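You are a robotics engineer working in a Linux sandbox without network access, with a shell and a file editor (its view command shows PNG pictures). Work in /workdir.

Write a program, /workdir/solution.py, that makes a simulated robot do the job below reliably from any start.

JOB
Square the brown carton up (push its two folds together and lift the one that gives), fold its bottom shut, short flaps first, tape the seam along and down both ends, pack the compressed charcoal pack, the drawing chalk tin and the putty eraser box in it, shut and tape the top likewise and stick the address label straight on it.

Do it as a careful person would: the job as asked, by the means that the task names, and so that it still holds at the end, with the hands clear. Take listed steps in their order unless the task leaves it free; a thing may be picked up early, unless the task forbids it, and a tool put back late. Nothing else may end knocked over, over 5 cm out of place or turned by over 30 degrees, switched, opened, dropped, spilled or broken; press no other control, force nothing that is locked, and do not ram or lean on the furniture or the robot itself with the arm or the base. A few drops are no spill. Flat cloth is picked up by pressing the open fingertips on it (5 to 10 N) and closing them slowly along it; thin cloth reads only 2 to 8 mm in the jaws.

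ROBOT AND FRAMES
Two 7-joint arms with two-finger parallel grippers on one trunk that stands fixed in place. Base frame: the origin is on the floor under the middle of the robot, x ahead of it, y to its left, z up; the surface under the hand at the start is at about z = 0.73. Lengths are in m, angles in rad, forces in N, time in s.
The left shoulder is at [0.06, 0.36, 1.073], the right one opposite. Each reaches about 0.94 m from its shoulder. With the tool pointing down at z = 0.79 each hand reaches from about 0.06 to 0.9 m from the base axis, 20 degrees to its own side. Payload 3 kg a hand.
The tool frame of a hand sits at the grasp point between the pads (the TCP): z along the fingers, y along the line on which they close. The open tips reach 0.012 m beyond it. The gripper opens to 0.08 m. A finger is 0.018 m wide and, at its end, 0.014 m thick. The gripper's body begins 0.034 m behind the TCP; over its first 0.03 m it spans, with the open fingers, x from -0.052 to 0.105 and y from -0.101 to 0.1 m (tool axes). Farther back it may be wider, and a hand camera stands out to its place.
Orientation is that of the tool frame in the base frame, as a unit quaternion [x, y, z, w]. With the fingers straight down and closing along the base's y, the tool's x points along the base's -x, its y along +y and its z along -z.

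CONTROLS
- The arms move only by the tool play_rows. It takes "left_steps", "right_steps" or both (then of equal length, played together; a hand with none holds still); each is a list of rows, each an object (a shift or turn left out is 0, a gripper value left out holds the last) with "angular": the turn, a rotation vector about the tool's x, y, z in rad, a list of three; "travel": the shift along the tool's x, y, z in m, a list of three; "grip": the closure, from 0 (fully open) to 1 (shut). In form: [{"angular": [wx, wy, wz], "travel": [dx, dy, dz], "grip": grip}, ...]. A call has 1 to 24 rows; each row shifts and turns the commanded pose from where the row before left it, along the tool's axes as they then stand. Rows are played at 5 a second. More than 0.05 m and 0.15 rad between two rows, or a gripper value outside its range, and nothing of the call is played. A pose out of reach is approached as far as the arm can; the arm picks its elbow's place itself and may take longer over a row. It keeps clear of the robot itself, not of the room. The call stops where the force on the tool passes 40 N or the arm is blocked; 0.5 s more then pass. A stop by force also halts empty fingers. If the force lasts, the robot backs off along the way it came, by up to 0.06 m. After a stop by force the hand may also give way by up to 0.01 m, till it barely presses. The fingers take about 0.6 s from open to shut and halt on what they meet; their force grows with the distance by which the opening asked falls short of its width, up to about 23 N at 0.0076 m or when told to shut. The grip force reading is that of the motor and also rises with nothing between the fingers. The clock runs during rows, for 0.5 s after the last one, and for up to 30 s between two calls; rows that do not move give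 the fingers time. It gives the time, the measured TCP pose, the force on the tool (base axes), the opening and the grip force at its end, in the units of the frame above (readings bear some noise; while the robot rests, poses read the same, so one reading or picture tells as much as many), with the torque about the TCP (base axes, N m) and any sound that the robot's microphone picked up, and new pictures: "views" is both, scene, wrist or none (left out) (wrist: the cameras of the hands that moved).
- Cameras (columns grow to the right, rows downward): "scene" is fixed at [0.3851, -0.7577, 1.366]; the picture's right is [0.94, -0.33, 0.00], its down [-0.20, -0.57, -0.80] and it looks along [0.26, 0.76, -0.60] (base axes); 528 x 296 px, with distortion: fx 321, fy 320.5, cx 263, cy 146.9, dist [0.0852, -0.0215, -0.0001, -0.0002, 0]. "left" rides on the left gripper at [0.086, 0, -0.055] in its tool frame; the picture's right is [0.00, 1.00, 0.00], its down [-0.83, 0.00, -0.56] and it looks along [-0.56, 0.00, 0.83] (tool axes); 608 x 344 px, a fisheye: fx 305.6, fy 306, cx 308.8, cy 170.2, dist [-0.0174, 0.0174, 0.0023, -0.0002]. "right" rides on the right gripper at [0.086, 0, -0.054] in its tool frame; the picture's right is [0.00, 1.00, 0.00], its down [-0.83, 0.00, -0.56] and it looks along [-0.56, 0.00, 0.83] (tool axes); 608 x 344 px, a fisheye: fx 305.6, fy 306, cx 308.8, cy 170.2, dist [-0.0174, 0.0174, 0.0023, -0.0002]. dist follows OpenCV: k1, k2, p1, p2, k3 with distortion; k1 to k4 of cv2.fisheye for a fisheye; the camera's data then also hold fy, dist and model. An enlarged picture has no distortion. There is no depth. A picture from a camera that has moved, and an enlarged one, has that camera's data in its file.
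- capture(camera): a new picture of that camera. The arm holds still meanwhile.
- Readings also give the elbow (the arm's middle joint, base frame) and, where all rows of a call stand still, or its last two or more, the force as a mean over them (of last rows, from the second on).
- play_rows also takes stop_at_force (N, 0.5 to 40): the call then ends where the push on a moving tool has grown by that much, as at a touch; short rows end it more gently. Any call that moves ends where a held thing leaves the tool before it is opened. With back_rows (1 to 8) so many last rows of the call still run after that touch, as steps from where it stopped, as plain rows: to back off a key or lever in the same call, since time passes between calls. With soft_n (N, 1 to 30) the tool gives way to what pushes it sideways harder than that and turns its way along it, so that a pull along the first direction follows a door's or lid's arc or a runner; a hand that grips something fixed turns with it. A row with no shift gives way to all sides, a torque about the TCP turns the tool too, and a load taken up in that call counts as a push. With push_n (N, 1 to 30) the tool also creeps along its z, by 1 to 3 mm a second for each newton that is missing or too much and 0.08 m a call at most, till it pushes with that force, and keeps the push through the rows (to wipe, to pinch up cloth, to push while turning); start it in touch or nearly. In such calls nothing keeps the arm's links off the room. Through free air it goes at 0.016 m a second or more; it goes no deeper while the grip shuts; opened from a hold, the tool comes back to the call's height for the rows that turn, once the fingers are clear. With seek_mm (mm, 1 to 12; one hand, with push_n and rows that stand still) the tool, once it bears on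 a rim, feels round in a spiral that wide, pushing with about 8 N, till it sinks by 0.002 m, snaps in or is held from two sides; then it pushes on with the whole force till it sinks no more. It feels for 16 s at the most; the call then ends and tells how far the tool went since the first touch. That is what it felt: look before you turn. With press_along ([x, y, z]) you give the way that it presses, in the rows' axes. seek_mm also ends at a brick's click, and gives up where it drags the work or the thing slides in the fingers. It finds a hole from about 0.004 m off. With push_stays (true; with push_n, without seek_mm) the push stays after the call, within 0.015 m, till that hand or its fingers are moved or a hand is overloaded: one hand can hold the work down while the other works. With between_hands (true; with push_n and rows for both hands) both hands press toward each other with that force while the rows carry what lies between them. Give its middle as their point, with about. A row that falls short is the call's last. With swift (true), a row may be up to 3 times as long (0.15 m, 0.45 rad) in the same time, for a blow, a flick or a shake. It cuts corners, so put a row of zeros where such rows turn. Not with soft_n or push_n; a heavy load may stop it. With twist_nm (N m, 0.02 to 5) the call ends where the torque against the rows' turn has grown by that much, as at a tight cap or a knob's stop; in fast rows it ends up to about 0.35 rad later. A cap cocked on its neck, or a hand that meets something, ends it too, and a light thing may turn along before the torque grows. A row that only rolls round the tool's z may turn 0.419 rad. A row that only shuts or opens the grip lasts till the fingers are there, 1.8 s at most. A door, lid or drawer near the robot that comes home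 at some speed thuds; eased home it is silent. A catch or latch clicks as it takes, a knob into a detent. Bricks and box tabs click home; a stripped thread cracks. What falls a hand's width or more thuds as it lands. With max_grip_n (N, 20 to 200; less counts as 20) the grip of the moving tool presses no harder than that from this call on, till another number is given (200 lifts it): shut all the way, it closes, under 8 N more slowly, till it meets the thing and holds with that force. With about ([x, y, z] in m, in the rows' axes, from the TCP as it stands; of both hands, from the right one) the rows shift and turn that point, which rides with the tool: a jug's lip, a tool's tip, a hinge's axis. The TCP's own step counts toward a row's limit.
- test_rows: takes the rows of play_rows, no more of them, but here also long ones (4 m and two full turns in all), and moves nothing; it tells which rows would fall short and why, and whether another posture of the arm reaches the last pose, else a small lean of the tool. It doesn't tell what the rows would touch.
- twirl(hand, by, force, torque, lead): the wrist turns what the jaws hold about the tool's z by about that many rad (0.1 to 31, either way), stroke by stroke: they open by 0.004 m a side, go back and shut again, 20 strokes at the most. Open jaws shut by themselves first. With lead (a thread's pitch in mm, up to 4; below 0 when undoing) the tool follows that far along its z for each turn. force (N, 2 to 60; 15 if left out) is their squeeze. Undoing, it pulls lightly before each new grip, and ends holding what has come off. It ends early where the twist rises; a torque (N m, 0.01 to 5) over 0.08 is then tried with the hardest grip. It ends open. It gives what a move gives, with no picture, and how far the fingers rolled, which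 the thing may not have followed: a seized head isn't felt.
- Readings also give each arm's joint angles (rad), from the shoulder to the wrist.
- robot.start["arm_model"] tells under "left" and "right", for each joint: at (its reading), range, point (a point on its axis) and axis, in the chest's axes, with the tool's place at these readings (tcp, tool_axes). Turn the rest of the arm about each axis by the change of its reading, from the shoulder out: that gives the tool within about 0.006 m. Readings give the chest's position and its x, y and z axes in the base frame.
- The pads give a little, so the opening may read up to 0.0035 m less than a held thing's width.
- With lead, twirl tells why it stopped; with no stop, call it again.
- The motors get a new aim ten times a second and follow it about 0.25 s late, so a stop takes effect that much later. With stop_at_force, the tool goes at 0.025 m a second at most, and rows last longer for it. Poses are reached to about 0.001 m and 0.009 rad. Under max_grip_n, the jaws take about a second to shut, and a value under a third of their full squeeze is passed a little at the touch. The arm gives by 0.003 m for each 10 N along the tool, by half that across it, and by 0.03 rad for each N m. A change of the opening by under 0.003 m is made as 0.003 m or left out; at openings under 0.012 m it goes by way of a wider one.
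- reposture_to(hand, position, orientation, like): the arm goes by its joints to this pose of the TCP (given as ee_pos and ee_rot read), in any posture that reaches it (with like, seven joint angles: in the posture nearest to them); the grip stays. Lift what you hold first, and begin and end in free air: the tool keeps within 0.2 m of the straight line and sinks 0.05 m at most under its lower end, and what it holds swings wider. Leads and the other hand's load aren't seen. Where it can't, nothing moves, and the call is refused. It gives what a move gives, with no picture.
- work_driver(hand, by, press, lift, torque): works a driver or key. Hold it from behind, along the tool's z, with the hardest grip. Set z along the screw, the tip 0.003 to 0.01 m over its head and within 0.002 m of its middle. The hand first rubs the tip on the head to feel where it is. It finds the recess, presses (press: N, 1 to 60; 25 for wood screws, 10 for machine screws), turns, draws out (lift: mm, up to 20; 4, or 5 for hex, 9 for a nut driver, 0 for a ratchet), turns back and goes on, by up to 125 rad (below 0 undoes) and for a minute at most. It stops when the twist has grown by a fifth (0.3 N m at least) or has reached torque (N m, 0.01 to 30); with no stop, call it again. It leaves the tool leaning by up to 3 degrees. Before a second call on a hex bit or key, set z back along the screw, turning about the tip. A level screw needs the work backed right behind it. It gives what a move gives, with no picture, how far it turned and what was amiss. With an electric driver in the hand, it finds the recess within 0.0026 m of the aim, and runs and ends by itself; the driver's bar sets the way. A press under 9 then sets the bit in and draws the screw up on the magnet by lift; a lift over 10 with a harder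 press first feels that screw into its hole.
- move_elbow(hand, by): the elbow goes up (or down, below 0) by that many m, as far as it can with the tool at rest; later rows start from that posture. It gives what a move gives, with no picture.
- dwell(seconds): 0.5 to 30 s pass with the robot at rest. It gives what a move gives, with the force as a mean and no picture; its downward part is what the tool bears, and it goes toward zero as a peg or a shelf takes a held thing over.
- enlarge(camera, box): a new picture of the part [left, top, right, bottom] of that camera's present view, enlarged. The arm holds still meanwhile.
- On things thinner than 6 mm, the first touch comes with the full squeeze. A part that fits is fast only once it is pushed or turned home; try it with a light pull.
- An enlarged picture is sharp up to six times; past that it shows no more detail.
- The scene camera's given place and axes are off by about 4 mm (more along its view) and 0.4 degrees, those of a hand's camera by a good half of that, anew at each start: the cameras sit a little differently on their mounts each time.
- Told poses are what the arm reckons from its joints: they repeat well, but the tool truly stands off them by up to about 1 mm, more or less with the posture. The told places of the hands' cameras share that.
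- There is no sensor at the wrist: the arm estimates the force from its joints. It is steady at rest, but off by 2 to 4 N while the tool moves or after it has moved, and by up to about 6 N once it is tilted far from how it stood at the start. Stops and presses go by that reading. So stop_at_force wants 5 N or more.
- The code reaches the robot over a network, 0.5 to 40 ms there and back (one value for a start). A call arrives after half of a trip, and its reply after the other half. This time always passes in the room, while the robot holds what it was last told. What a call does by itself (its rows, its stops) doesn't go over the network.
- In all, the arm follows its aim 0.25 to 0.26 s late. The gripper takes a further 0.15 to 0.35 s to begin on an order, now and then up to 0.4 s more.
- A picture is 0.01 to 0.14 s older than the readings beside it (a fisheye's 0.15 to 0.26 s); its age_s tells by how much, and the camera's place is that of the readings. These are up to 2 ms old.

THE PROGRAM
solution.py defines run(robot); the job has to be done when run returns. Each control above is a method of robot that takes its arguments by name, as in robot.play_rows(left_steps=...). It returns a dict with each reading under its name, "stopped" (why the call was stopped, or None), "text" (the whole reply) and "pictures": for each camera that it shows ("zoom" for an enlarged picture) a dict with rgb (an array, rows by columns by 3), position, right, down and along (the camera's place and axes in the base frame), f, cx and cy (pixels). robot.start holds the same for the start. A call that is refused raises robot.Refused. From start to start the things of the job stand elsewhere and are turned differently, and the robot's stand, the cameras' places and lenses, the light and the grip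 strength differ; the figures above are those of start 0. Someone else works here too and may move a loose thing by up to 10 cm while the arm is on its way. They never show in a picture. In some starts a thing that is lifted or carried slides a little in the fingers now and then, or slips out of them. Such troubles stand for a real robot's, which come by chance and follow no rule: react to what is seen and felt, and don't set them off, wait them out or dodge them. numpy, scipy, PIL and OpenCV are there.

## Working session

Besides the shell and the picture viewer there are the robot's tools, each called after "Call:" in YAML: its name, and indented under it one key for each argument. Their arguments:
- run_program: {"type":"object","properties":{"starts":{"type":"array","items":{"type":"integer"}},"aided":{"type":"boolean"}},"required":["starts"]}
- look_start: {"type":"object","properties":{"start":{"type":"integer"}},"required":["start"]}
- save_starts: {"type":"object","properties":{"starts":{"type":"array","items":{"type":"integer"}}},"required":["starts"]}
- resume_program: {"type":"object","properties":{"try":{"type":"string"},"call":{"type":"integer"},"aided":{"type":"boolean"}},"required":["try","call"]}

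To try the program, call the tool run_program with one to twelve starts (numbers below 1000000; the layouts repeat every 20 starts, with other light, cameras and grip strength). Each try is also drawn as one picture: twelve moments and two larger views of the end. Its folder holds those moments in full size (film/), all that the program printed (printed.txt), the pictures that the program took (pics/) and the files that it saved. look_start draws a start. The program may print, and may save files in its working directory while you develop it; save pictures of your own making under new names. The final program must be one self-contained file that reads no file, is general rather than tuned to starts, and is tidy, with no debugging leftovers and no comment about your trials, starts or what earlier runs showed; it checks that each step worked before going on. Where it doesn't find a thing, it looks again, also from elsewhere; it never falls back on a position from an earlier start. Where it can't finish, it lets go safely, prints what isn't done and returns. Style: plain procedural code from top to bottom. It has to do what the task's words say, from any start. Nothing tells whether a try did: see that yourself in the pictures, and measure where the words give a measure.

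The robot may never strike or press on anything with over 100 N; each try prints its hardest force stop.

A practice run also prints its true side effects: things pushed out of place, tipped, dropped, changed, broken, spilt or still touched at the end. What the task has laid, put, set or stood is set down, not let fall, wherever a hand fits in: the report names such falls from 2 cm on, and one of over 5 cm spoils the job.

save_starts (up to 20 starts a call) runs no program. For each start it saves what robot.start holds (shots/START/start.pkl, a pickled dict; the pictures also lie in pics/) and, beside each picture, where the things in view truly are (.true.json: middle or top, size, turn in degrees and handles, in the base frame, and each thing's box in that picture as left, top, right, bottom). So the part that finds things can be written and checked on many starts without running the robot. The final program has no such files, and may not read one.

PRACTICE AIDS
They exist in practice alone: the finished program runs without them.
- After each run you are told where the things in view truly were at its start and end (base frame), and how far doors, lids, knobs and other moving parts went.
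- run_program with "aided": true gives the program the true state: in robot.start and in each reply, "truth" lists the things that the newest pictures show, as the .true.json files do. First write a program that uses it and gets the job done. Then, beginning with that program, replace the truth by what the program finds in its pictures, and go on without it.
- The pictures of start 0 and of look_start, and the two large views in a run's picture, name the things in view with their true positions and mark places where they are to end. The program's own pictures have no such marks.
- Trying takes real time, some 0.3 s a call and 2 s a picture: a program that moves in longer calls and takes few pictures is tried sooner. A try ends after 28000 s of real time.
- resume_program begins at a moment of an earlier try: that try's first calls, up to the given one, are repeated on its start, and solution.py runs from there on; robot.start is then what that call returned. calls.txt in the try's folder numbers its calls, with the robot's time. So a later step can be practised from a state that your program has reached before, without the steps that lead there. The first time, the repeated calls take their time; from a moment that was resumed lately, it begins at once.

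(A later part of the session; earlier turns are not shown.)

```bash
cd /workdir && sed -n 1,400p src/e_steps.py
```

```text
# ---------------------------------------------------------------- making room

def survey():
    """Finds the flat carton and the free part of the table, and learns how the hands' cameras sit."""
    travel({LEFT: shift(0.38, -0.08, 1.12) @ DOWN, RIGHT: shift(0.38, -0.55, 1.12) @ DOWN})
    overview = pictures(HANDS)
    flat = search(overview, "brown", flat_shape, (0.62, -0.2, -90), 0.25, range(-90, 90, 10), 0.02)
    flat, match = fit(overview, "brown", flat_shape, flat, (0.03, 0.03, 10))
    STATE["carton"] = flat
    flat = find_flat()
    views = overview + STATE["views"] + look_at((*flat[:2], TABLE), HANDS, 105, 0.45, 46)
    numbers, match = fit(views, "brown", flat_shape, flat, (0.03, 0.03, 10), mounts=True)
    expect(match > LIKELY, "the pictures of the flat carton do not agree")
    STATE["mount"] = {hand: mount_error(error) for hand, error in zip(HANDS, numbers[3:].reshape(2, 6))}
    plan_places(overview, numbers[:3])


def find_flat():
    """The flat carton, turned so that x leads past the slot in its upper layer to the fold that lifts."""
    _, (x, y, yaw) = find_carton(0, (flat_shape, (), ()))
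    slot = np.array([[(along, side * across, 0.01) for along in np.arange(-0.038, -0.022, 0.001)]
                     for across in np.arange(0.06, 0.115, 0.005) for side in (-1, 1)])
    depth = []
    for end in (0, 180):
        light = np.concatenate([sample(view, "light", apply(placed(x, y, TABLE, yaw + end), slot)) for view in STATE["views"]])
        depth.append(np.nanmean(np.ptp(light, axis=1)))
    if depth[1] > depth[0]:
        STATE["carton"], _ = fit(STATE["views"], "brown", flat_shape, (x, y, wrap(yaw + 180)), (0.03, 0.03, 10))
    return STATE["carton"]


def plan_places(overview, flat):
    """Sets the places for each part of the work by the table's edges and the things on its left."""
    xs, ys = np.arange(0.3, 0.9, 0.005), np.arange(-1.1, 0.3, 0.005)
    grid = np.stack(np.meshgrid(xs, ys, TABLE, indexing="ij"), axis=-1)[:, :, 0]
    left, right = (sample(view, "green", grid) for view in overview)
    patch = np.ones((5, 5), np.uint8)
    green = cv2.morphologyEx((np.fmax(left, right) > 0.5).astype(np.uint8), cv2.MORPH_OPEN, patch)
    expect(green.sum() > 2000, "the table is not seen")
    front = np.percentile(xs[green.argmax(axis=0)][green.any(axis=0)], 20)
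    near = (xs > front + 0.02) & (xs < max(0.74, front + 0.25))
    right_edge = np.median(ys[green[near].argmax(axis=1)])

    on_flat = (np.abs(apply(np.linalg.inv(placed(flat[0], flat[1], 0, flat[2])), grid)[..., :2])
               < (FLAT_HALF + 0.008, ON_FLAPS + 0.008)).all(axis=-1)
    taken = cv2.morphologyEx(((left < 0.5) & ~on_flat & (ys > flat[1])).astype(np.uint8), cv2.MORPH_OPEN, patch)
    limit = min(ys[taken[near].any(axis=0)], default=ys[-1])

    STATE["place"] = {"flat": (max(0.62, front + 0.155), min(limit, 0.1) - 0.138 - FLAT_HALF, -90),
                      "folding": (max(0.59, front + 0.09), min(-0.16, limit - 0.155), ASKEW),
                      "taping": (max(0.62, front + 0.125), min(-0.17, limit - 0.215), 0),
                      "packing": (max(0.56, front + 0.08), min(-0.17, limit - 0.22), 0),
                      "turned": (max(0.56, front + 0.145), min(-0.22, limit - 0.29), 0),
                      "aside": (front + 0.225, max(right_edge + 0.113, min(-0.665, limit - 0.735)), 0)}
    STATE["tape gun"] = search(overview[1:], "red", gun_shape, (front + 0.2, -0.5, 0), 0.25, range(-180, 180, 15), 0.01)
    STATE["address label"] = (front + 0.28, limit + 0.12, 0)
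    STATE.update({name: (front + 0.12, limit + 0.11, 90) for name in GOODS})


def gun_grasp(x, y, yaw):
    return gun_frame(x, y, yaw) @ GUN_GRIP


def handle_in_view():
    """How large the held tape gun's handle looks, which changes where it slides in the jaws."""
    return np.sum(colour_map(pictures([RIGHT])[0], "red") > 0.5)


def take_gun():
    found = hover_over(RIGHT, "tape gun", "red", gun_shape, lambda *gun: raised(gun_grasp(*gun), 0.17), 0.056)
    STATE["place"].setdefault("gun's own", found)
    grasp = gun_grasp(*found)
    move(RIGHT, raised(grasp, 0.055))
    expect(not move(RIGHT, grasp, touch=12), "the hand met something over the tape gun's handle")
    expect(seize(RIGHT, "tape gun", 0.017, 0.027), "the tape gun's handle is not in the jaws")
    STATE["gun grip"], STATE["seated"] = GUN_GRIP, handle_in_view()
    move(RIGHT, raised(grasp, 0.025), speed=0.08)


def lay_gun(place):
    grasp = gun_grasp(*STATE["place"][place])
    travel({RIGHT: raised(grasp, 0.025)}, 0)
    move(RIGHT, raised(grasp, -0.001), touch=10)
    release(RIGHT, 0.056)
    STATE["tape gun"] = STATE["place"][place]
    move(RIGHT, raised(grasp, 0.17))


def gun_aside():
    rest(LEFT)
    take_gun()
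    lay_gun("aside")


def lay_out_flat():
    """Slides the flat carton under two fingertips to where both its folds can be reached."""
    goal = STATE["place"]["flat"]
    for _ in range(6):
        x, y, yaw = find_flat()
        swing = np.clip(wrap(goal[2] - yaw), -90, 90)
        if np.hypot(x - goal[0], y - goal[1]) < 0.015 and abs(swing) < 6:
            return

        def press(x, y, heading):
            return fingertip((x, y, TABLE + 0.0045), turn(Z, heading))

        start, inner = press(x, y, -swing / 2), min(x, goal[0])
        travel({LEFT: REST[LEFT], RIGHT: raised(start, 0.03)}, gap=JAWS)
        move(RIGHT, start, speed=0.03)
        radius = 0.0004 * abs(swing)      # card that is kept sliding turns more easily
        circle = [press(inner + radius * (cos(360 * share) - 1), goal[1] + radius * sin(360 * share), swing * (share - 0.5))
                  for share in np.linspace(0, 1, 9)]
        move(RIGHT, *circle, press(*goal[:2], swing / 2), speed=0.08, spin=25)
        move(RIGHT, raised(aim(RIGHT), 0.03), speed=0.08)
        STATE["carton"] = (*goal[:2], yaw + swing)
    raise Trouble("the flat carton does not slide into place")


# ---------------------------------------------------------------- making up the carton

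def squeeze_force(frame):
    return (force(RIGHT) - force(LEFT)) @ frame[:3, 0] / 2


def break_folds_open(near, lean):
    """Pushes the two folds together and lifts the far one. Tells whether it gave."""
    def flat_pose(hand, squeeze, lift=0.0):
        if hand == LEFT:
            return near @ near_fold_stop(2, squeeze)
        point = (2 * FLAT_HALF - squeeze, 0, CARD + 2 * HALF_WIDTH * sin(2) + lift)
        return near @ fingertip(point, turn(Y, lean) @ turn(Z, 90), 0, -FOLD_GAP / 2)

    def rising_pose(hand, corner, squeeze):
        return near @ fold_hold(hand, corner, squeeze, lean=lean)

    travel({hand: raised(flat_pose(hand, -0.011), 0.025) for hand in HANDS}, gap=FOLD_GAP)
    expect(not both(flat_pose, [(-0.011,)], touch=12), "a hand met something beside the flat carton")
    idle = squeeze_force(near)
    both(flat_pose, [(0.003,), (0.003, 0.018)], speed=0.025)
    for squeeze in np.arange(0.005, 0.022, 0.002):
        both(flat_pose, [(squeeze, 0.018)], speed=0.025)
        if squeeze_force(near) - idle > 22:
            break
    both(rising_pose, [(14, squeeze), (20, squeeze / 2), (26, 0.001)], speed=0.05)
    if squeeze_force(near) - idle < 10:
        return True
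    both(flat_pose, [(0.005, 0.03), (0.003,), (-0.011,)], speed=0.05)
    return False


def take_by_folds():
    """Gets the opening carton between the hands. Gives the frame of its near fold, and the angle between its walls."""
    if STATE["opened"]:
        _, (x, y, yaw, corner) = find_carton(0.05, *[(lying_shape, (corner,), (20,)) for corner in (35, 85, 60, 5)])
        if corner > 12:
            near = placed(x, y, TABLE, yaw) @ shift(-HALF_LENGTH)
            travel({hand: raised(near @ fold_hold(hand, corner, -0.008), 0.03) for hand in HANDS}, gap=FOLD_GAP)
            both(lambda hand, squeeze: near @ fold_hold(hand, corner, squeeze), [(-0.008,), (0,)], speed=0.04)
            return near, min(corner, 85)
    lay_out_flat()
    x, y, yaw = STATE["carton"]
    near = placed(x, y, TABLE, yaw) @ shift(-FLAT_HALF)
    STATE["opened"] = True
    expect(any(break_folds_open(near, lean) for lean in (25, 20, 30)), "neither fold of the flat carton gives")
    return near, 26


def square_up():
    """Opens the flat carton into a tube, and bends it past square so that it springs back to square."""
    near, first = take_by_folds()

    def pose(hand, corner, press=0.0):
        slid = near @ shift(0.0008 * max(0, min(corner, 90) - max(40, first)))
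        return slid @ fold_hold(hand, corner, press=press)

    both(pose, [(corner,) for corner in (33, 40, 50, 55, 60, 70, 80, 90) if corner > first], speed=0.075)
    move(RIGHT, pose(RIGHT, 90, 0.003), speed=0.015)
    move(LEFT, *[near @ shift(-back, 0, up) @ np.linalg.inv(near) @ aim(LEFT) for back, up in ((0.012, 0.005), (0.02, 0.04), (0.06, 0.1), (0.2, 0.25))])
    move(RIGHT, *[pose(RIGHT, corner, 0.003) for corner in range(95, 136, 5)], speed=0.05)
    call("dwell", seconds=8)
    move(RIGHT, *[pose(RIGHT, corner, 0.0025) for corner in range(130, 89, -5)], speed=0.05)
    move(RIGHT, pose(RIGHT, 90, -0.008), speed=0.01)
    STATE["carton"] = (*apply(near, (HALF_LENGTH + 0.055, 0, 0))[:2], yaw_of(near))
    _, (*_, corner) = find_carton(0.08, (lying_shape, (90,), (20,)))
    expect(abs(corner - 90) < 12, "the carton does not stay square")


def stand_up():
    """Takes the lying tube by its upper flap and stands it on end, its bottom flaps up."""
    shape, (x, y, yaw, corner, *_) = find_carton(0.08, (lying_shape, (90,), (20,)), box_form())
    if shape is not lying_shape:
        return
    goal = STATE["place"]["folding"]
    start = lying_frame(x, y, yaw, corner) @ shift(HALF_WIDTH * cos(corner)) @ flap_pinch(1, 0)
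    end = placed(goal[0], goal[1], TABLE + ON_FLAPS, ASKEW) @ flap_pinch(1, 0)
    rest(RIGHT)
    travel({LEFT: start @ shift(z=-0.05)}, gap=0.056)
    move(LEFT, start, speed=0.1)
    pinch_flap(LEFT)

    between = np.array([min(goal[0], 0.58), goal[1] + 0.03])
    path = []
    for pitch, share, room in ((15, 0, 0.003), (30, 0, 0.008), (45, 0, 0.01), (60, 0, 0.01),
                               (75, 0.1, 0.012), (90, 0.4, 0.015), (90, 1, 0.015)):
        height = TABLE + room + ON_FLAPS * sin(pitch) + (HALF_WIDTH + CARD) * cos(pitch)
        pose = placed(0, 0, height, yaw + share * (ASKEW - yaw)) @ turn(X, 90 - pitch) @ flap_pinch(1, 0)
        pose[:2, 3] = start[:2, 3] + (between - start[:2, 3]) * pitch / 90 + (end[:2, 3] - between) * share
        path.append(pose)
    move(LEFT, *path, speed=0.1, spin=28)
    move(LEFT, end, speed=0.025)
    release_flap(LEFT)
    STATE["carton"] = goal
    find_box()


def pinch_flap(hand):
    expect(seize(hand, "carton", 0.0015, 0.006), "the flap is not in the jaws")


def release_flap(hand):
    release(hand, 0.04)
    move(hand, aim(hand) @ shift(z=-0.05))


def box_frame(x, y, yaw):
    return placed(x, y, TABLE + (ON_BOTTOM if STATE["upright"] else ON_FLAPS), yaw)


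def box_form():
    return upright_shape if STATE["upright"] else standing_shape, (90, *STATE["flaps"]), (4, 10, 10, 10, 10)


def find_box():
    """The frame of the carton as it stands. Notes how far its upper flaps are folded in."""
    _, numbers = find_carton(0.07 if STATE["upright"] else 0.14, box_form())
    STATE["flaps"] = tuple(numbers[4:])
    return box_frame(*numbers[:3])


def carton_is_at(place, distance, angle):
    x, y, yaw = np.subtract(STATE["carton"], STATE["place"][place])
    return np.hypot(x, y) < distance and abs(yaw) < angle


def carry(place):
    """Takes the standing carton by its right flap to a place."""
    find_box()
    if carton_is_at(place, 0.012, 5):
        return
    start, goal = np.array(STATE["carton"]), np.array(STATE["place"][place])
    grasp = flap_pinch(-1, -STATE["flaps"][1])
    lift = 0 if STATE["packed"] else 0.004
    travel({LEFT: REST[LEFT], RIGHT: box_frame(*start) @ grasp @ shift(z=-0.05)}, gap=0.048)
    move(RIGHT, box_frame(*start) @ grasp, speed=0.1)
    pinch_flap(RIGHT)
    move(RIGHT, *[raised(box_frame(*spot), lift) @ grasp for spot in np.linspace(start, goal, 5)],
         box_frame(*goal) @ grasp, speed=0.075, spin=23)
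    release_flap(RIGHT)
    STATE["carton"] = goal
    find_box()
    expect(carton_is_at(place, 0.03, 12), "the carton did not follow the hand")


def fold_short_flaps():
    """Both hands bend the short flaps well past level, so that they spring back to level."""
    carry("folding")
    box = box_frame(*STATE["carton"])

    def pose(hand, angle):
        return box @ short_flap_push(hand, angle)

    travel({hand: raised(pose(hand, -25), 0.05) for hand in HANDS}, TABLE + 0.33, JAWS)
    both(pose, [(angle,) for angle in (-25, *range(0, 111, 10))], speed=0.05)
    for gap in (JAWS, 0.066, 0.052, 0.038, 0.0235):
        play({hand: [box @ short_flap_pinch(hand)] for hand in HANDS}, speed=0.05, gap=gap)
    call("dwell", seconds=8)
    for gap in (0.04, 0.06, JAWS):
        play({hand: [aim(hand)] for hand in HANDS}, gap=gap)
    both(pose, [(angle,) for angle in range(110, 59, -10)], speed=0.1)
    STATE["flaps"] = (*STATE["flaps"][:2], 88, 88)
    find_box()
    expect(min(STATE["flaps"][2:]) > 70, "a short flap does not stay down")


def fold_long_flaps():
    carry("taping")
    box = box_frame(*STATE["carton"])
    first = min(STATE["flaps"][:2]) - 22

    def pose(hand, angle):
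        return box @ long_flap_push(hand, angle, np.interp(angle, (0, 90), (0.06, 0.05)))

    travel({hand: box @ long_flap_push(hand, first, 0.11) for hand in HANDS}, gap=0.072)
    both(pose, [(angle,) for angle in np.linspace(first, 94, 11)], speed=0.05)
    call("dwell", seconds=8)
    both(pose, [(angle,) for angle in (75, 60, 45, 30)], speed=0.1)
    STATE["flaps"] = (53, 53, 88, 88)
    find_box()
    expect(min(STATE["flaps"][:2]) > 40, "a long flap does not stay down")


def slide_carton(goal):
    """Draws the carton along under two fingertips on its shut flaps."""
    start = box_frame(*STATE["carton"])
    travel({LEFT: start @ seam_hold(0.06, 0), RIGHT: REST[RIGHT]}, gap=0.064)
    move(LEFT, start @ seam_hold(-0.007, 0), box_frame(*goal) @ seam_hold(-0.007, 0), box_frame(*goal) @ seam_hold(0.06, 0),
         speed=0.04, spin=15)
    STATE["carton"] = goal
    find_box()


def clearing():
    return np.add(STATE["place"]["aside"][:2], (0, 0.08))


def slide_gun(x, y, yaw):
    """Slides the lying tape gun under two fingertips to the free part of the table, and swings its handle round."""
    def press(x, y, heading, height=-0.006):
        return placed(x, y, TABLE + 2 * ROLL_HEIGHT + height, heading) @ fingertip(0 * Z, turn(Y, -lean_to_reach(x, y)), FINGER_HALF)

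    swing = np.clip(-yaw, -90, 90)
    travel({RIGHT: press(x, y, 0, 0.03)}, gap=0.05)
    move(RIGHT, press(x, y, 0), speed=0.03)
    move(RIGHT, press(x, clearing()[1], 0), press(*clearing(), 0), press(*clearing(), swing), press(*clearing(), swing, 0.04),
         speed=0.08, spin=25)
    STATE["tape gun"] = (*clearing(), yaw + swing)


def turn_gun_over(x, y, yaw, tilt, pitch):
    """Turns a fallen tape gun from its wrong side up on to its roll, or from its roll down on to its right side."""
    standing, facing = abs(sin(tilt)) > 0.7, abs(yaw) < 110
    frame = gun_frame(x, y, yaw, tilt)
    point = frame[:3, 3] + (ROLL_RADIUS - TIP) * Z if standing else apply(frame, HANDLE - 0.03 * X)
    upright = placed(*point, yaw if facing else yaw + 180) @ DOWN
    grasp = shift(*point) @ turn(Y, -lean_to_reach(*point[:2])) @ shift(*-point) @ upright
    travel({RIGHT: grasp @ shift(z=-0.06)}, gap=JAWS)
    expect(not move(RIGHT, grasp, touch=12), "the hand met something over the fallen tape gun")
    expect(seize(RIGHT, "tape gun", 0.015, 0.07), "the fallen tape gun is not in the jaws")

    tip = 52 if standing else 80
    yaw = -30 if facing else -80
    end = gun_frame(*clearing(), yaw, tilt + tip) @ np.linalg.inv(frame) @ upright
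    end = raised(end, max(0, TABLE + 0.105 * sin(tip) - 0.034 * cos(tip) - end[2, 3]))
    move(RIGHT, raised(grasp, 0.03), within_reach(RIGHT, shift(0, clearing()[1] - y, 0.03) @ grasp), speed=0.1)
    travel({RIGHT: raised(end, 0.02)}, TABLE + 0.13)
    move(RIGHT, end, touch=10)
    release(RIGHT, JAWS)
    STATE["tape gun"] = (*clearing(), yaw + pitch)
    move(RIGHT, aim(RIGHT) @ shift(z=-0.07), speed=0.04)


def ready_gun():
    """Leaves the tape gun on its side, with its handle toward the robot and room round it."""
    for _ in range(8):
        rest(LEFT)
        x, y, yaw, tilt, pitch = find_gun()
        grips = apply(gun_frame(x, y, yaw, tilt, pitch), [0 * Z, HANDLE])
        away = np.add(STATE["place"]["packing"], (0, 0.1, 0))
        if grips[:, 1].max() > STATE["carton"][1] - HALF_WIDTH - 0.125 and STATE["carton"][1] < away[1] - 0.03:
            slide_carton(away)
        elif abs(sin(tilt)) < 0.7 and (abs(wrap(yaw)) > 75 or lean_to_reach(*grips[1, :2]) > 0):
            slide_gun(x, y, wrap(yaw))
        elif cos(tilt) < 0.7:
            turn_gun_over(x, y, wrap(yaw), tilt, pitch)
        else:
            return
    raise Trouble("the tape gun cannot be set right")


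def looks_taped(views, box, points):
    """Tells whether some points on the carton's middle line look more like tape than the card beside them."""
    gains = []
    for view in views:
        middle, left, right = sample(view, "tape", apply(box, [np.add(points, (0, aside, 0)) for aside in (0, 0.05, -0.05)]))
        gains.append(middle - (left + right) / 2)
    print("GAINS", np.round(np.fmax.reduce(gains), 2)[::2])  # dbg
    return np.mean(np.fmax.reduce(gains) > 0.07) > 0.85


def gun_pose(along, height, lean, aside=0.0):
    return box_frame(*STATE["carton"]) @ shift(y=-aside) @ roller_at(along, height, lean) @ STATE["gun grip"]


def roll(*spots, **options):
    move(RIGHT, *[gun_pose(*spot) for spot in spots], **options)
    expect(reading(RIGHT, "opening") < 0.0245, "the tape gun has twisted in the jaws")


def press_on_wall(end, height, lean):
    """Brings the roller against an end wall till it presses, or as hard as the jaws can. Tells where it is aimed then."""
    idle = reading(RIGHT, "moment")[1]
    lever = (roller_at(0, 0, lean) @ shift(*HANDLE))[2, 3] - LID
    for along in end * np.arange(0.118, 0.111, -0.002):
        roll(*[(along, height, lean)] * 2, speed=0.03)
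        print("PRESS", round(along, 3), round(end * (idle - reading(RIGHT, "moment")[1]) / lever, 1), reading(RIGHT, "opening"), reading(RIGHT, "grasp_force"))  # dbg
        if end * (idle - reading(RIGHT, "moment")[1]) / lever > 5:
            break
    return along
```

```bash
cd /workdir && sed -n 400,800p src/e_steps.py; cat src/z_dbg.py
```

```text
def press_on_lid(along):
    """Lowers the roller till it presses. That tells where along its handle the gun is held."""
    idle = force(RIGHT)[2]
    for height in np.arange(0.012, -0.003, -0.0015):
        roll(*[(along, height, 0)] * 2)
        if force(RIGHT)[2] - idle > 6:
            STATE["gun grip"] = shift(0.009 - height) @ STATE["gun grip"]
            return
    raise Trouble("the roller does not meet the carton")


def cut_tape(along, height):
    """Tilts the gun back till its blade parts the tape."""
    STATE["heard"] = ""
    for lean in (46, 41, 37, 33, 29):
        roll((along - 0.005, height, lean), spin=15)
        if "snap" in STATE["heard"]:
            break
    roll((-0.14, height, lean), (-0.17, -0.03, 30), (-0.17, 0.06, 30), speed=0.1)


def run_gun(gun_place):
    """The left hand holds the flaps down while the right one runs the gun up the far wall, along and down the near one."""
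    box = box_frame(*STATE["carton"])
    beside = gun_grasp(box[0, 3] + 0.075, box[1, 3] - 0.27, 0)
    low = -TOP_TAPE_END if STATE["upright"] else -BOTTOM_TAPE_END
    travel({LEFT: box @ seam_hold(0.06)}, gap=0.064)
    move(LEFT, box @ seam_hold(-0.007), speed=0.05)
    take_gun()
    move(RIGHT, raised(beside, 0.025))
    move(RIGHT, raised(beside, 0.11), gun_pose(0.09, -0.03, 0, 0.22), speed=0.1)
    roll((0.145, -0.03, 0, 0.15), (0.145, -0.03, 0), *[(0.135, low, 0)] * 2)
    expect(abs(handle_in_view() - STATE["seated"]) < 0.12 * STATE["seated"], "the tape gun has slid in the jaws", Slip)
    wall = press_on_wall(1, low, 0)
    STATE["heard"] = ""
    roll((wall, 0.003, 0), (0.116, 0.012, 0), (0.108, 0.015, 0), (0.103, 0.015, 0), (0.103, 0.015, 0), speed=0.04)
    expect("rip" in STATE["heard"], "the tape did not take on the carton's far end")
    press_on_lid(0.103)
    roll((0.06, 0.009, 0), speed=0.04)

    move(LEFT, box @ seam_hold(0.007), speed=0.02)
    move(LEFT, box @ shift(-0.02) @ seam_hold(0.06), box @ shift(y=0.12) @ side_hold(0.06), box @ side_hold(0.02))
    move(LEFT, box @ side_hold(-0.009), speed=0.03)
    roll((0, 0.009, 0), (-0.06, 0.007, 25), (-0.106, 0.004, 62), (-0.121, 0.004, 62), (-0.128, -0.001, 68),
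         *[(-0.129, -0.009, 74)] * 2, speed=0.05, spin=23)
    wall = press_on_wall(-1, -0.009, 74)
    roll((wall, low, 74), speed=0.04)
    cut_tape(wall, low)
    STATE["flaps"] = (90, 90, 90, 90)
    move(LEFT, box @ side_hold(0.015), speed=0.05)
    move(LEFT, box @ shift(y=0.1) @ side_hold(0.11))
    move(RIGHT, gun_pose(-0.17, 0.06, 30, 0.2), raised(beside, 0.15), raised(beside, 0.025), speed=0.12)
    lay_gun(gun_place)


def seam_is_taped():
    box = find_box()
    seam = [(along, 0, LID) for along in np.arange(-0.1, 0.101, 0.01)]
    near, far = ([(end * (HALF_LENGTH + CARD), 0, LID - down) for down in np.arange(0.012, 0.036, 0.003)] for end in (-1, 1))
    return (looks_taped(STATE["views"], box, seam) and looks_taped(STATE["views"], box, near)
            and looks_taped(look_at(apply(box, far[-1]), [RIGHT], 110, 0.27, 35), box, far))


def tape_seam(gun_place):
    if seam_is_taped():
        return
    ready_gun()
    if not carton_is_at("taping", 0.025, 12):
        slide_carton(STATE["place"]["taping"])
    run_gun(gun_place)
    expect(seam_is_taped(), "the tape does not cover the seam and both ends")


def gun_back():
    for _ in range(3):
        ready_gun()
        distance, angle = apart(gun_frame(*STATE["tape gun"]), gun_frame(*STATE["place"]["gun's own"]))
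        if distance < 0.02 and angle < 12:
            return
        take_gun()
        lay_gun("gun's own")
    raise Trouble("the tape gun does not come to lie in its place")


def turn_over():
    """Both hands squeeze the long walls between their fingertips and roll the carton onto its taped bottom."""
    start = np.array(STATE["carton"])
    goal = np.array([*STATE["place"]["turned"][:2], start[2]])
    high = 0.112
    low = ON_FLAPS + LID - high

    def pose(hand, height, gap, roll, lean):
        x, y, yaw = start + (goal - start) * roll / 180
        return placed(x, y, TABLE + height, yaw) @ wall_press(hand, gap, roll, lean)

    travel({hand: pose(hand, 0.26, 0.05, 0, 45) for hand in HANDS}, gap=0.068)
    both(pose, [(high + 0.075, 0.015, 0, 15), (high, 0.01, 0, 12)])
    both(pose, [(high, -0.005, 0, 12)], speed=0.03)
    both(pose, [(0.13, -0.005, 0, 12), (0.18, -0.005, 0, 0)], speed=0.075, spin=23)
    both(pose, [(0.18, -0.005, roll, 0) for roll in range(15, 181, 15)], spin=28)
    both(pose, [(0.14, -0.005, 180, -12), (low + 0.01, -0.005, 180, -12)], speed=0.1, spin=23)
    both(pose, [(low - 0.001, -0.005, 180, -12), (low, 0.01, 180, -12)], speed=0.02)
    both(pose, [(low + 0.02, 0.04, 180, -22), (0.25, 0.08, 180, -22)])
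    STATE.update(carton=goal, flaps=(0, 0, 0, 0), upright=True)
    find_box()


def spread_long_flaps():
    """Bends the long flaps outward, so that a hand fits between them."""
    carry("packing")
    box = box_frame(*STATE["carton"])

    def pose(hand, outward, reach=0.06):
        return box @ long_flap_spread(hand, outward, reach)

    travel({hand: raised(pose(hand, -18), 0.05) for hand in HANDS}, gap=0.072)
    both(pose, [(-18, 0.066)], speed=0.1)
    both(pose, [(outward,) for outward in (0, 15, 30, 45, 60, 75, 85)], speed=0.075)
    call("dwell", seconds=6)
    both(pose, [(outward,) for outward in (70, 55, 40, 25)], speed=0.1)
    STATE["flaps"] = (-49, -49, 0, 0)
    find_box()
    expect(max(STATE["flaps"][:2]) < -35, "a long flap does not stay open")


# ---------------------------------------------------------------- packing and labelling

def find_label():
    find_small(LEFT, "address label", "white", sheet_shape(*LABEL_SIZE, LABEL_TOP))


def goods_frame(name):
    x, y, yaw = STATE[name]
    return placed(x, y, STATE["foot"].get(name, LABEL_TOP), wrap(yaw - 45, 180) + 45)


def stack_top():
    return TABLE + CARD + sum(GOODS[name][1][2] for name in STATE["packed"])


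def find_dropped(name):
    """Finds out from two sides whether a thing has come to lie on the board, on the table or in the carton."""
    views = []
    for heading, distance, reach in ((0, 0.38, 0.2), (60, 0.38, 0.2), (-30, 0.45, 0.3), (90, 0.45, 0.3)):
        views = views[-1:] + look_at((*STATE[name][:2], TABLE + 0.03), [LEFT], heading, distance, 64)
        if len(views) > 1:
            fits = {foot: spot(views, GOODS[name][0], goods_shape(name, foot), STATE[name], (0.03, 0.03, 20),
                               reach, range(-90, 90, 15), 0.01) for foot in (BOARD, TABLE, stack_top())}
            foot = max(fits, key=lambda foot: fits[foot][1])
            if fits[foot][1] > LIKELY:
                STATE[name], STATE["foot"][name] = fits[foot][0], foot
                return
    raise Trouble(f"the {name} is not to be seen")


def way_clear(name, neighbours, margin):
    """The shortest shift of a thing, along its own axes, that leaves room for the fingers beside it."""
    length, width, _ = GOODS[name][1]
    needed = np.array([(x, side * (width / 2 + 0.024), 0) for x in (-0.012, 0.012) for side in (-1, 1)]
                      + [(x, side * (width / 2 - margin), 0) for x in np.linspace(-length / 2, length / 2, 5) for side in (-1, 1)])
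    shifts = sorted(((x / 400, y / 400, 0) for x in range(-24, 25) for y in range(-20, 21)), key=np.linalg.norm)
    for step in shifts:
        if not any((np.abs(apply(np.linalg.inv(frame) @ goods_frame(name), needed + step)[:, :2]) < half + margin).all(axis=1).any()
                   for frame, half in neighbours):
            return step
    raise Trouble(f"there is no room to take the {name}")


def neighbours_of(name, views):
    """The frames and half sizes of what stands round a thing. The label counts as larger: it is up where the fingers widen."""
    neighbours = [(goods_frame("address label"), np.divide(LABEL_SIZE, 2) + 0.013)]
    for other, (colour, size) in GOODS.items():
        if other != name and other not in STATE["packed"]:
            numbers, match = spot(views, colour, goods_shape(other, BOARD), STATE[other], (0.03, 0.03, 20), 0.13, range(-90, 90, 15), 0.01)
            if match > LIKELY:
                STATE[other] = numbers
                neighbours.append((goods_frame(other), np.divide(size[:2], 2)))
    STATE.setdefault("board", np.mean([STATE[other][0] for other in GOODS]))
    return neighbours


def take_goods(name, hold):
    """Picks a thing up; where a neighbour is too close to it, first slides it clear under the fingertips."""
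    colour, (_, width, height) = GOODS[name]
    foot = STATE["foot"][name]

    def grasp_of(x, y, yaw):
        return shift(x, y, foot + 0.012) @ turn(Y, bank) @ placed(0, 0, -0.012, wrap(yaw - 45, 180) + 45) @ hold

    def on_top(step, clearance):
        return goods_frame(name) @ fingertip(np.add(step, (0, 0, height + clearance)), shift())

    for _ in range(4):
        neighbours = neighbours_of(name, find_small(LEFT, name, colour, goods_shape(name, foot)))
        bank = 3 * np.sign(STATE["board"] - STATE[name][0]) * (foot == BOARD)     # to clear the board's rim
        grasp = grasp_of(*hover_over(LEFT, name, colour, goods_shape(name, foot),
                                     lambda *item: raised(grasp_of(*item), 0.12), width + 0.016))
        if any(way_clear(name, neighbours, 0)):
            step = way_clear(name, neighbours, 0.003)
            move(LEFT, on_top(0 * Z, 0.025), gap=0.016)
            move(LEFT, on_top(0 * Z, 0.004), speed=0.04)
            move(LEFT, on_top(0 * Z, -0.0015), speed=0.007)
            move(LEFT, on_top(step, -0.0015), on_top(step, 0.01), speed=0.015)
            continue
        move(LEFT, raised(grasp, 0.025))
        move(LEFT, grasp, touch=10)
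        if tool(LEFT)[2, 3] < grasp[2, 3] + 0.004 and seize(LEFT, name, width - 0.005, width + 0.005):
            move(LEFT, raised(grasp, 0.03), speed=0.075)
            return
        set_jaws(LEFT, width + 0.016)
    raise Trouble(f"the {name} does not come into the jaws")


def pack(name):
    """Sets a thing on the stack in the carton's middle, where the short flaps swing past it."""
    colour, (_, width, height) = GOODS[name]
    hold = fingertip((0, 0, height - 0.011), turn(Y, 15 if len(STATE["packed"]) < 2 else 10))
    find_box()
    if name not in STATE["foot"]:
        find_dropped(name)
    rest(RIGHT)
    if not STATE["packed"]:
        find_label()
    take_goods(name, hold)

    x, y, yaw = STATE["carton"]
    inside = placed(x, y, stack_top(), yaw + 90) @ shift(0.003)
    travel({LEFT: raised(inside @ hold, 0.08)}, TABLE + 0.22)
    move(LEFT, raised(inside @ hold, 0.02), speed=0.05)
    move(LEFT, raised(inside @ hold, -0.0005), touch=8)
    release(LEFT, width + 0.016)
    STATE[name] = (x, y, yaw + 90)
    del STATE["foot"][name]
    move(LEFT, raised(inside @ hold, 0.08), speed=0.075)
    travel({LEFT: raised(inside @ hold, 0.17)}, 0, JAWS)
    _, match = fit(pictures([LEFT]), colour, goods_shape(name, stack_top()), STATE[name], (0.03, 0.03, 20))
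    expect(match > 0.3, f"the {name} is not seen in the carton")
    STATE["packed"].append(name)


def take_label():
    """Takes the label by the tab that overhangs its feeder. The lower pad lifts the tab along its arc, since it sticks."""
    name, shape, pitch, gap = "address label", sheet_shape(*LABEL_SIZE, LABEL_TOP), 48, 0.03

    def grasp_of(x, y, yaw):
        return label_hold(placed(x, y, LABEL_TOP + 0.001, wrap(yaw, 180)) @ shift(-LABEL_TAB / 2), pitch)

    def hover_of(*label):
        return raised(grasp_of(*label) @ shift(z=-0.07), 0.06)

    rest(RIGHT)
    find_label()
    grasp = grasp_of(*hover_over(LEFT, name, "white", shape, hover_of, JAWS))
    back = -turn(Z, wrap(STATE[name][2], 180))[:3, 0]
    arc = [grasp @ shift(0, gap / 2 - LABEL_TAB * sin(angle), LABEL_TAB * (1 - cos(angle))) for angle in (pitch, 36, 24)]
    move(LEFT, shift(*0.035 * back) @ arc[0], gap=gap)
    move(LEFT, *arc, speed=0.02)
    move(LEFT, grasp, gap=0.012)
    expect(set_jaws(LEFT, 0) < 0.003, "the jaws met something at the label")
    move(LEFT, shift(*0.01 * back + 0.03 * Z) @ grasp, speed=0.04)
    move(LEFT, *[shift(*0.04 * back + 0.12 * Z) @ grasp] * 2, speed=0.1)
    _, match = fit(pictures([LEFT]), "white", shape, STATE[name], (0.03, 0.03, 20))
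    expect(match < LIKELY, "the label has stayed on its feeder")


def label_place():
    return box_frame(*STATE["carton"]) @ shift(0, HALF_WIDTH / 2, LID)


def check_label():
    find_box()
    top = label_place()
    shape = sheet_shape(*LABEL_SIZE, top[2, 3])
    (_, _, yaw), match = spot(STATE["views"], "white", shape, (*top[:2, 3], yaw_of(top)), (0.03, 0.03, 20))
    expect(match > LIKELY and abs(wrap(yaw - yaw_of(top), 180)) < 8, "the label is not straight on the carton")


def lay_label():
    """Lays the label on the left flap. The right hand holds it there while the left one draws its pad off the glue."""
    top = label_place()

    def lay(slope, pitch):
        return label_hold(top @ shift(0.05 - 2 * LABEL_TAB * cos(slope), 0, 2 * LABEL_TAB * sin(slope) - 0.002), pitch)

    def pin(height, aside=0.0):
        return top @ shift(y=-aside) @ label_pin(height)

    travel({RIGHT: pin(0.06, 0.12)}, gap=JAWS)
    travel({LEFT: raised(lay(50, 42), 0.015)}, TABLE + 0.24, 0)
    move(LEFT, lay(50, 42), lay(35, 48), lay(20, 53), lay(10, 55), lay(0, 55), speed=0.04, spin=14)
    move(RIGHT, pin(0.015), speed=0.1)
    move(RIGHT, pin(-0.0055), touch=12)
    set_jaws(LEFT, 0.016)
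    move(LEFT, shift(*top[:3, :3] @ (-0.036, 0, 0.006)) @ aim(LEFT), speed=0.02)
    move(LEFT, shift(*top[:3, :3] @ (-0.02, 0, 0.08)) @ aim(LEFT))
    move(RIGHT, pin(0.02), pin(0.06, 0.12), speed=0.1)
    check_label()


def press_label():
    def press(along, height):
        return label_place() @ fingertip((along, 0, height), turn(X, -10))

    travel({LEFT: press(LABEL_TAB, 0.02), RIGHT: REST[RIGHT]}, gap=0)
    for along in (LABEL_TAB, 0, -LABEL_TAB):
        move(LEFT, press(along, 0.015))
        move(LEFT, press(along, -0.005), touch=15)
        call("dwell", seconds=1)
        move(LEFT, press(along, 0.015), speed=0.04)
    check_label()


# ---------------------------------------------------------------- the job

def let_go():
    """Sets down whatever a hand holds, and takes the hands clear."""
    if STATE["held"][RIGHT] == "tape gun":
        above = raised(aim(RIGHT), 0.08)
        move(RIGHT, above, shift(y=min(0, STATE["carton"][1] - 0.22 - above[1, 3])) @ above, speed=0.08)
        lay_gun("aside")
    for hand in HANDS:
        if STATE["held"][hand]:
            move(hand, raised(aim(hand), -0.3), touch=6)
            STATE["foot"].pop(STATE["held"][hand], None)
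            STATE[STATE["held"][hand]] = (*tool(hand)[:2, 3], STATE[STATE["held"][hand]][2])
            release(hand, JAWS)
    lifted = {hand: within_reach(hand, raised(tool(hand), 0.01)) for hand in HANDS}
    play({hand: [pose, within_reach(hand, pose @ shift(z=-0.03))] for hand, pose in lifted.items()}, speed=0.08)
    rest(*HANDS)


JOB = (("find the carton", survey),
       ("put the tape gun aside", gun_aside),
       ("lay the flat carton out", lambda: None),  # dbg
       ("square the carton up", square_up),
       ("stand the carton on end", stand_up),
       ("fold the bottom's short flaps", fold_short_flaps),
       ("fold the bottom's long flaps", fold_long_flaps),
       ("tape the bottom", lambda: tape_seam("aside")),
       ("turn the carton over", turn_over),
       ("open the top", spread_long_flaps),
       *((f"pack the {name}", lambda name=name: pack(name)) for name in GOODS),
       ("fold the top's short flaps", fold_short_flaps),
       ("fold the top's long flaps", fold_long_flaps),
       ("tape the top", lambda: tape_seam("gun's own")),
       ("take the label", take_label),
       ("lay the label on the carton", lay_label),
       ("press the label on", press_label),
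       ("put the tape gun back", gun_back),
       ("take the hands clear", lambda: rest(*HANDS)))


def begin(robot):
    STATE.update(robot=robot, readings=dict(robot.start), heard="", packed=[], green={}, held=dict.fromkeys(HANDS),
                 width={}, foot=dict.fromkeys(GOODS, BOARD), opened=False, upright=False, flaps=(0, 0, 0, 0),
                 mount={hand: np.eye(4) for hand in HANDS})
    STATE["aim"] = {hand: tool(hand) for hand in HANDS}
    STATE["arm model"] = robot.start["arm_model"]


def trouble_in(step):
    try:
        step()
    except (Trouble, STATE["robot"].Refused) as trouble:
        print("Trouble:", trouble)
        return trouble
    return None


def attempt(step):
    """Tries a step till it works. Slips come by chance, so they count for less than other troubles."""
    patience = 12
    while patience > 0:
        trouble = trouble_in(step)
        if trouble is None:
            return True
        patience -= 1 if isinstance(trouble, Slip) else 3
        for _ in range(3):
            if not trouble_in(let_go):
                break
    return False


def run(robot):
    begin(robot)
    for index, (_, step) in enumerate(JOB):
        if not attempt(step):
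            print("Not done:", "; ".join(name for name, _ in JOB[index:]))
            return
    print("The carton is packed, taped and labelled.")


# ================================================================ development only
import pickle, base64, time, traceback
np.set_printoptions(suppress=True, linewidth=170, precision=3)
import builtins
ARM_MODEL={'left': {'at': [0.12863, 0.07767, 0.09966, 2.02284, -0.00942, 1.04161, 0.23335], 'range': [[-2.86234, 2.86234], [-1.72788, 1.72788], [-2.86234, 2.86234], [0.10472, 3.03687], [-2.86234, 2.86234], [-0.57596, 3.12414], [-3.64774, 2.07694]], 'point': [[0.06, 0.36, 0.0], [0.06, 0.36, 0.0], [0.0843, 0.3569, 0.315], [0.1644, 0.3382, 0.3087], [0.5277, 0.2529, 0.186], [0.5277, 0.2529, 0.186], [0.6133, 0.2327, 0.079]], 'axis': [[0.0, 0.0, -1.0], [0.1283, 0.9917, 0.0], [-0.0769, 0.01, -0.997], [0.226, 0.9741, -0.0077], [-0.8399, 0.1989, 0.5049], [0.2307, 0.973, 0.0004], [-0.0001, -0.0004, 1.0]], 'slides': [False, False, False, False, False, False, False], 'tcp': [0.6133, 0.2327, -0.021], 'tool_axes': [[-1.0, -0.0006, -0.0001], [-0.0006, 1.0, 0.0004], [0.0001, 0.0004, -1.0]]}, 'right': {'at': [0.08063, 0.05061, 0.06475, 2.00311, -0.00401, 1.08786, 0.14643], 'range': [[-2.86234, 2.86234], [-1.72788, 1.72788], [-2.86234, 2.86234], [0.10472, 3.03687], [-2.86234, 2.86234], [-0.57596, 3.12414], [-3.64774, 2.07694]], 'point': [[0.06, -0.36, 0.0], [0.06, -0.36, 0.0], [0.0759, -0.3587, 0.3156], [0.1574, -0.3468, 0.3114], [0.5318, -0.2916, 0.2063], [0.5318, -0.2916, 0.2063], [0.6189, -0.2787, 0.0993]], 'axis': [[0.0, 0.0, 1.0], [-0.0805, 0.9968, 0.0], [0.0504, 0.0041, 0.9987], [-0.1449, 0.9894, 0.0033], [0.8762, 0.1298, -0.4642], [-0.1467, 0.9892, -0.0002], [0.0003, -0.0002, -1.0]], 'slides': [False, False, False, False, False, False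, False], 'tcp': [0.6189, -0.2787, -0.0007], 'tool_axes': [[-1.0, -0.0008, -0.0003], [-0.0008, 1.0, -0.0002], [0.0003, -0.0002, -1.0]]}}
_dbgf = open('dbg.txt', 'w')
def print(*a):
    t = ' '.join(str(x) for x in a); _dbgf.write(t + '\n'); _dbgf.flush()
    if t.startswith(('Trouble', 'Not done', 'The carton is', 'Traceback', 'end #', '!')): builtins.print(('[%s #%d] ' % (DBG.get('step'), DBG['n']) + t)[:900 if t.startswith('Traceback') else 170])
DBG = {'n': FIRST_CALL, 'T': {}, 'fresh': {}, 'k': 0, 'log': []}
_call, _make_view, _fit, _attempt, _begin, _run, _spot, _plan, _play = call, make_view, fit, attempt, begin, run, spot, plan_places, play
SHORT = {'brown': 'brown carton', 'red': 'red tape gun', 'gun': 'red tape gun', 'print': 'compressed charcoal pack', 'teal': 'drawing chalk tin', 'yellow': 'putty eraser box', 'white': 'address label'}
def note(r):
    tr = r.get('truth')
    if tr:
        tr = tr['things'] if isinstance(tr, dict) else tr
        DBG['fresh'] = {t['name']: t for t in tr}; DBG['T'].update(DBG['fresh'])
def call(control, **a):
    r = _call(control, **a); DBG['n'] += 1; note(r)
    extra = [l for l in r['text'].split('\n') if l and not l.startswith(('time', 'left_', 'right_', 'chest', 'left joints', 'right joints', 'truth'))]
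    import sys
    f = sys._getframe(1); names = []
    while f and len(names) < 3:
        if f.f_code.co_name not in ('play', 'move', 'both', '<listcomp>', '<lambda>', 'attempt', 'trouble_in', 'run', '<genexpr>'): names.append('%s:%d' % (f.f_code.co_name, f.f_lineno))
        f = f.f_back
    DBG['log'].append('%d t%.0f %s %s | %s | %s | %s' % (DBG['n'], r.get('time', 0), control[:4], '<'.join(names[:2]), ' '.join('%s%s F%s o%.4f E%s' % (h[0].upper(), reading(h, 'ee_pos'), reading(h, 'contact_force'), reading(h, 'opening'), np.round(reading(h, 'elbow'), 2)) for h in HANDS if control == 'dwell' or h + '_steps' in a or a.get('hand') == h), angles(), ' '.join(extra)[:200]))
    if extra and 'stop_at_force' not in a and control != 'capture': print('   #%d' % DBG['n'], names[0], ' '.join(extra)[:160])
    return r
def angles():
    T = DBG['fresh']; c = T.get('brown carton')
    s = ' '.join(''.join(w[0] for w in k.split()[2:]) + '=%.0f' % t['now'] for k, t in sorted(T.items()) if 'now' in t and abs(t['now']) > 1.5 and 'back wall' not in k and 'right wall' not in k)
    return s + (' c%s y%.0f t%.0f' % (c['centre'], c['yaw'], c['tilt']) if c else '')
def make_view(hand, picture, tool, opening):
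    v = _make_view(hand, picture, tool, opening); DBG['k'] += 1; v['id'] = DBG['n']
    p = {k: x for k, x in picture.items() if k != 'rgb'}
    pickle.dump(dict(hand=hand, picture=p, tool=tool, opening=opening, truth=DBG['fresh'], mount=STATE['mount'], green=dict(STATE['green'])), open('view%03d.pkl' % DBG['n'], 'wb'))
    return v
def true_pose(colour, shape):
    T = DBG['fresh']; t = T.get(SHORT[colour])
    if not t: return None
    x, y, a = *t['centre'][:2], t['yaw']
    if colour in ('red', 'gun'): return x + 0.0355 * cos(a) - 0.0085 * sin(a), y + 0.0355 * sin(a) + 0.0085 * cos(a), a
    if colour == 'white': return x, y, a + 90
    if shape is flat_shape: return x + 0.08 * cos(a), y + 0.08 * sin(a), a
    if shape in (standing_shape, upright_shape):
        b = T.get('brown carton back wall')
        return b and ((x + b['centre'][0]) / 2, (y + b['centre'][1]) / 2, a)
    return x, y, a
def fit(views, colour, shape, guess, spread, mounts=False):
    t0 = time.process_time(); n, q = _fit(views, colour, shape, guess, spread, mounts); t = true_pose(colour, shape)
    print('  fit %s %s %s q%.2f (%.3f %.3f %.1f)%s%s' % (views[0].get('id'), colour, getattr(shape, '__name__', '')[:4].strip('<lam') if colour != 'brown' else shape.__name__[:4], q, *n[:3], ' ' + str(np.round(n[3:]).astype(int)) if len(n) > 3 and not mounts else '',
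          ' err %.1f %.1f %.1f' % ((n[0] - t[0]) * 1000, (n[1] - t[1]) * 1000, wrap(n[2] - t[2], 180)) if t else ''), angles().split(' c[')[0] if len(n) > 3 and t and not mounts else '')
    if mounts: print('  mounts', (n[3:].reshape(2, 6) * [1000, 1000, 1000, 1, 1, 1]).round(1).tolist())
    return n, q
def plan_places(*a):
    _plan(*a); print('  places', {k: tuple(round(float(x), 3) for x in v[:2]) for k, v in STATE['place'].items()})
def begin(robot):
    robot.start.setdefault('arm_model', ARM_MODEL)
    _begin(robot); note(robot.start)
    if RESUME: STATE.update(pickle.loads(base64.b64decode(RESUME)))
    if RESUME and RESYNC: STATE['aim'] = {h: tool(h) for h in HANDS}
class Stop(Exception): pass
def attempt(step, *a, **k):
    index = DBG['step'] = DBG.get('step', -1) + 1
    if index is not None:
        if index < FIRST: return True
        if index > LAST: raise Stop()
        pickle.dump({k: v for k, v in STATE.items() if k not in ('robot', 'readings', 'views', 'heard')}, open('state_%02d_%d.pkl' % (index, DBG['n']), 'wb'))
        print('== %d %s  #%d t%.0f' % (index, JOB[index][0], DBG['n'], STATE['readings']['time']))
    return _attempt(step, *a, **k)
def run(robot):
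    try: _run(robot)
    except Stop: pickle.dump({k: v for k, v in STATE.items() if k not in ('robot', 'readings', 'views', 'heard')}, open('state_%02d_%d.pkl' % (LAST + 1, DBG['n']), 'wb'))
    except Exception: print(traceback.format_exc())
    print('end #%d t%.0f cpu %.0f' % (DBG['n'], STATE['readings']['time'], time.process_time()))
    open('log.txt', 'w').write('\n'.join(DBG['log']) + '\n')
```

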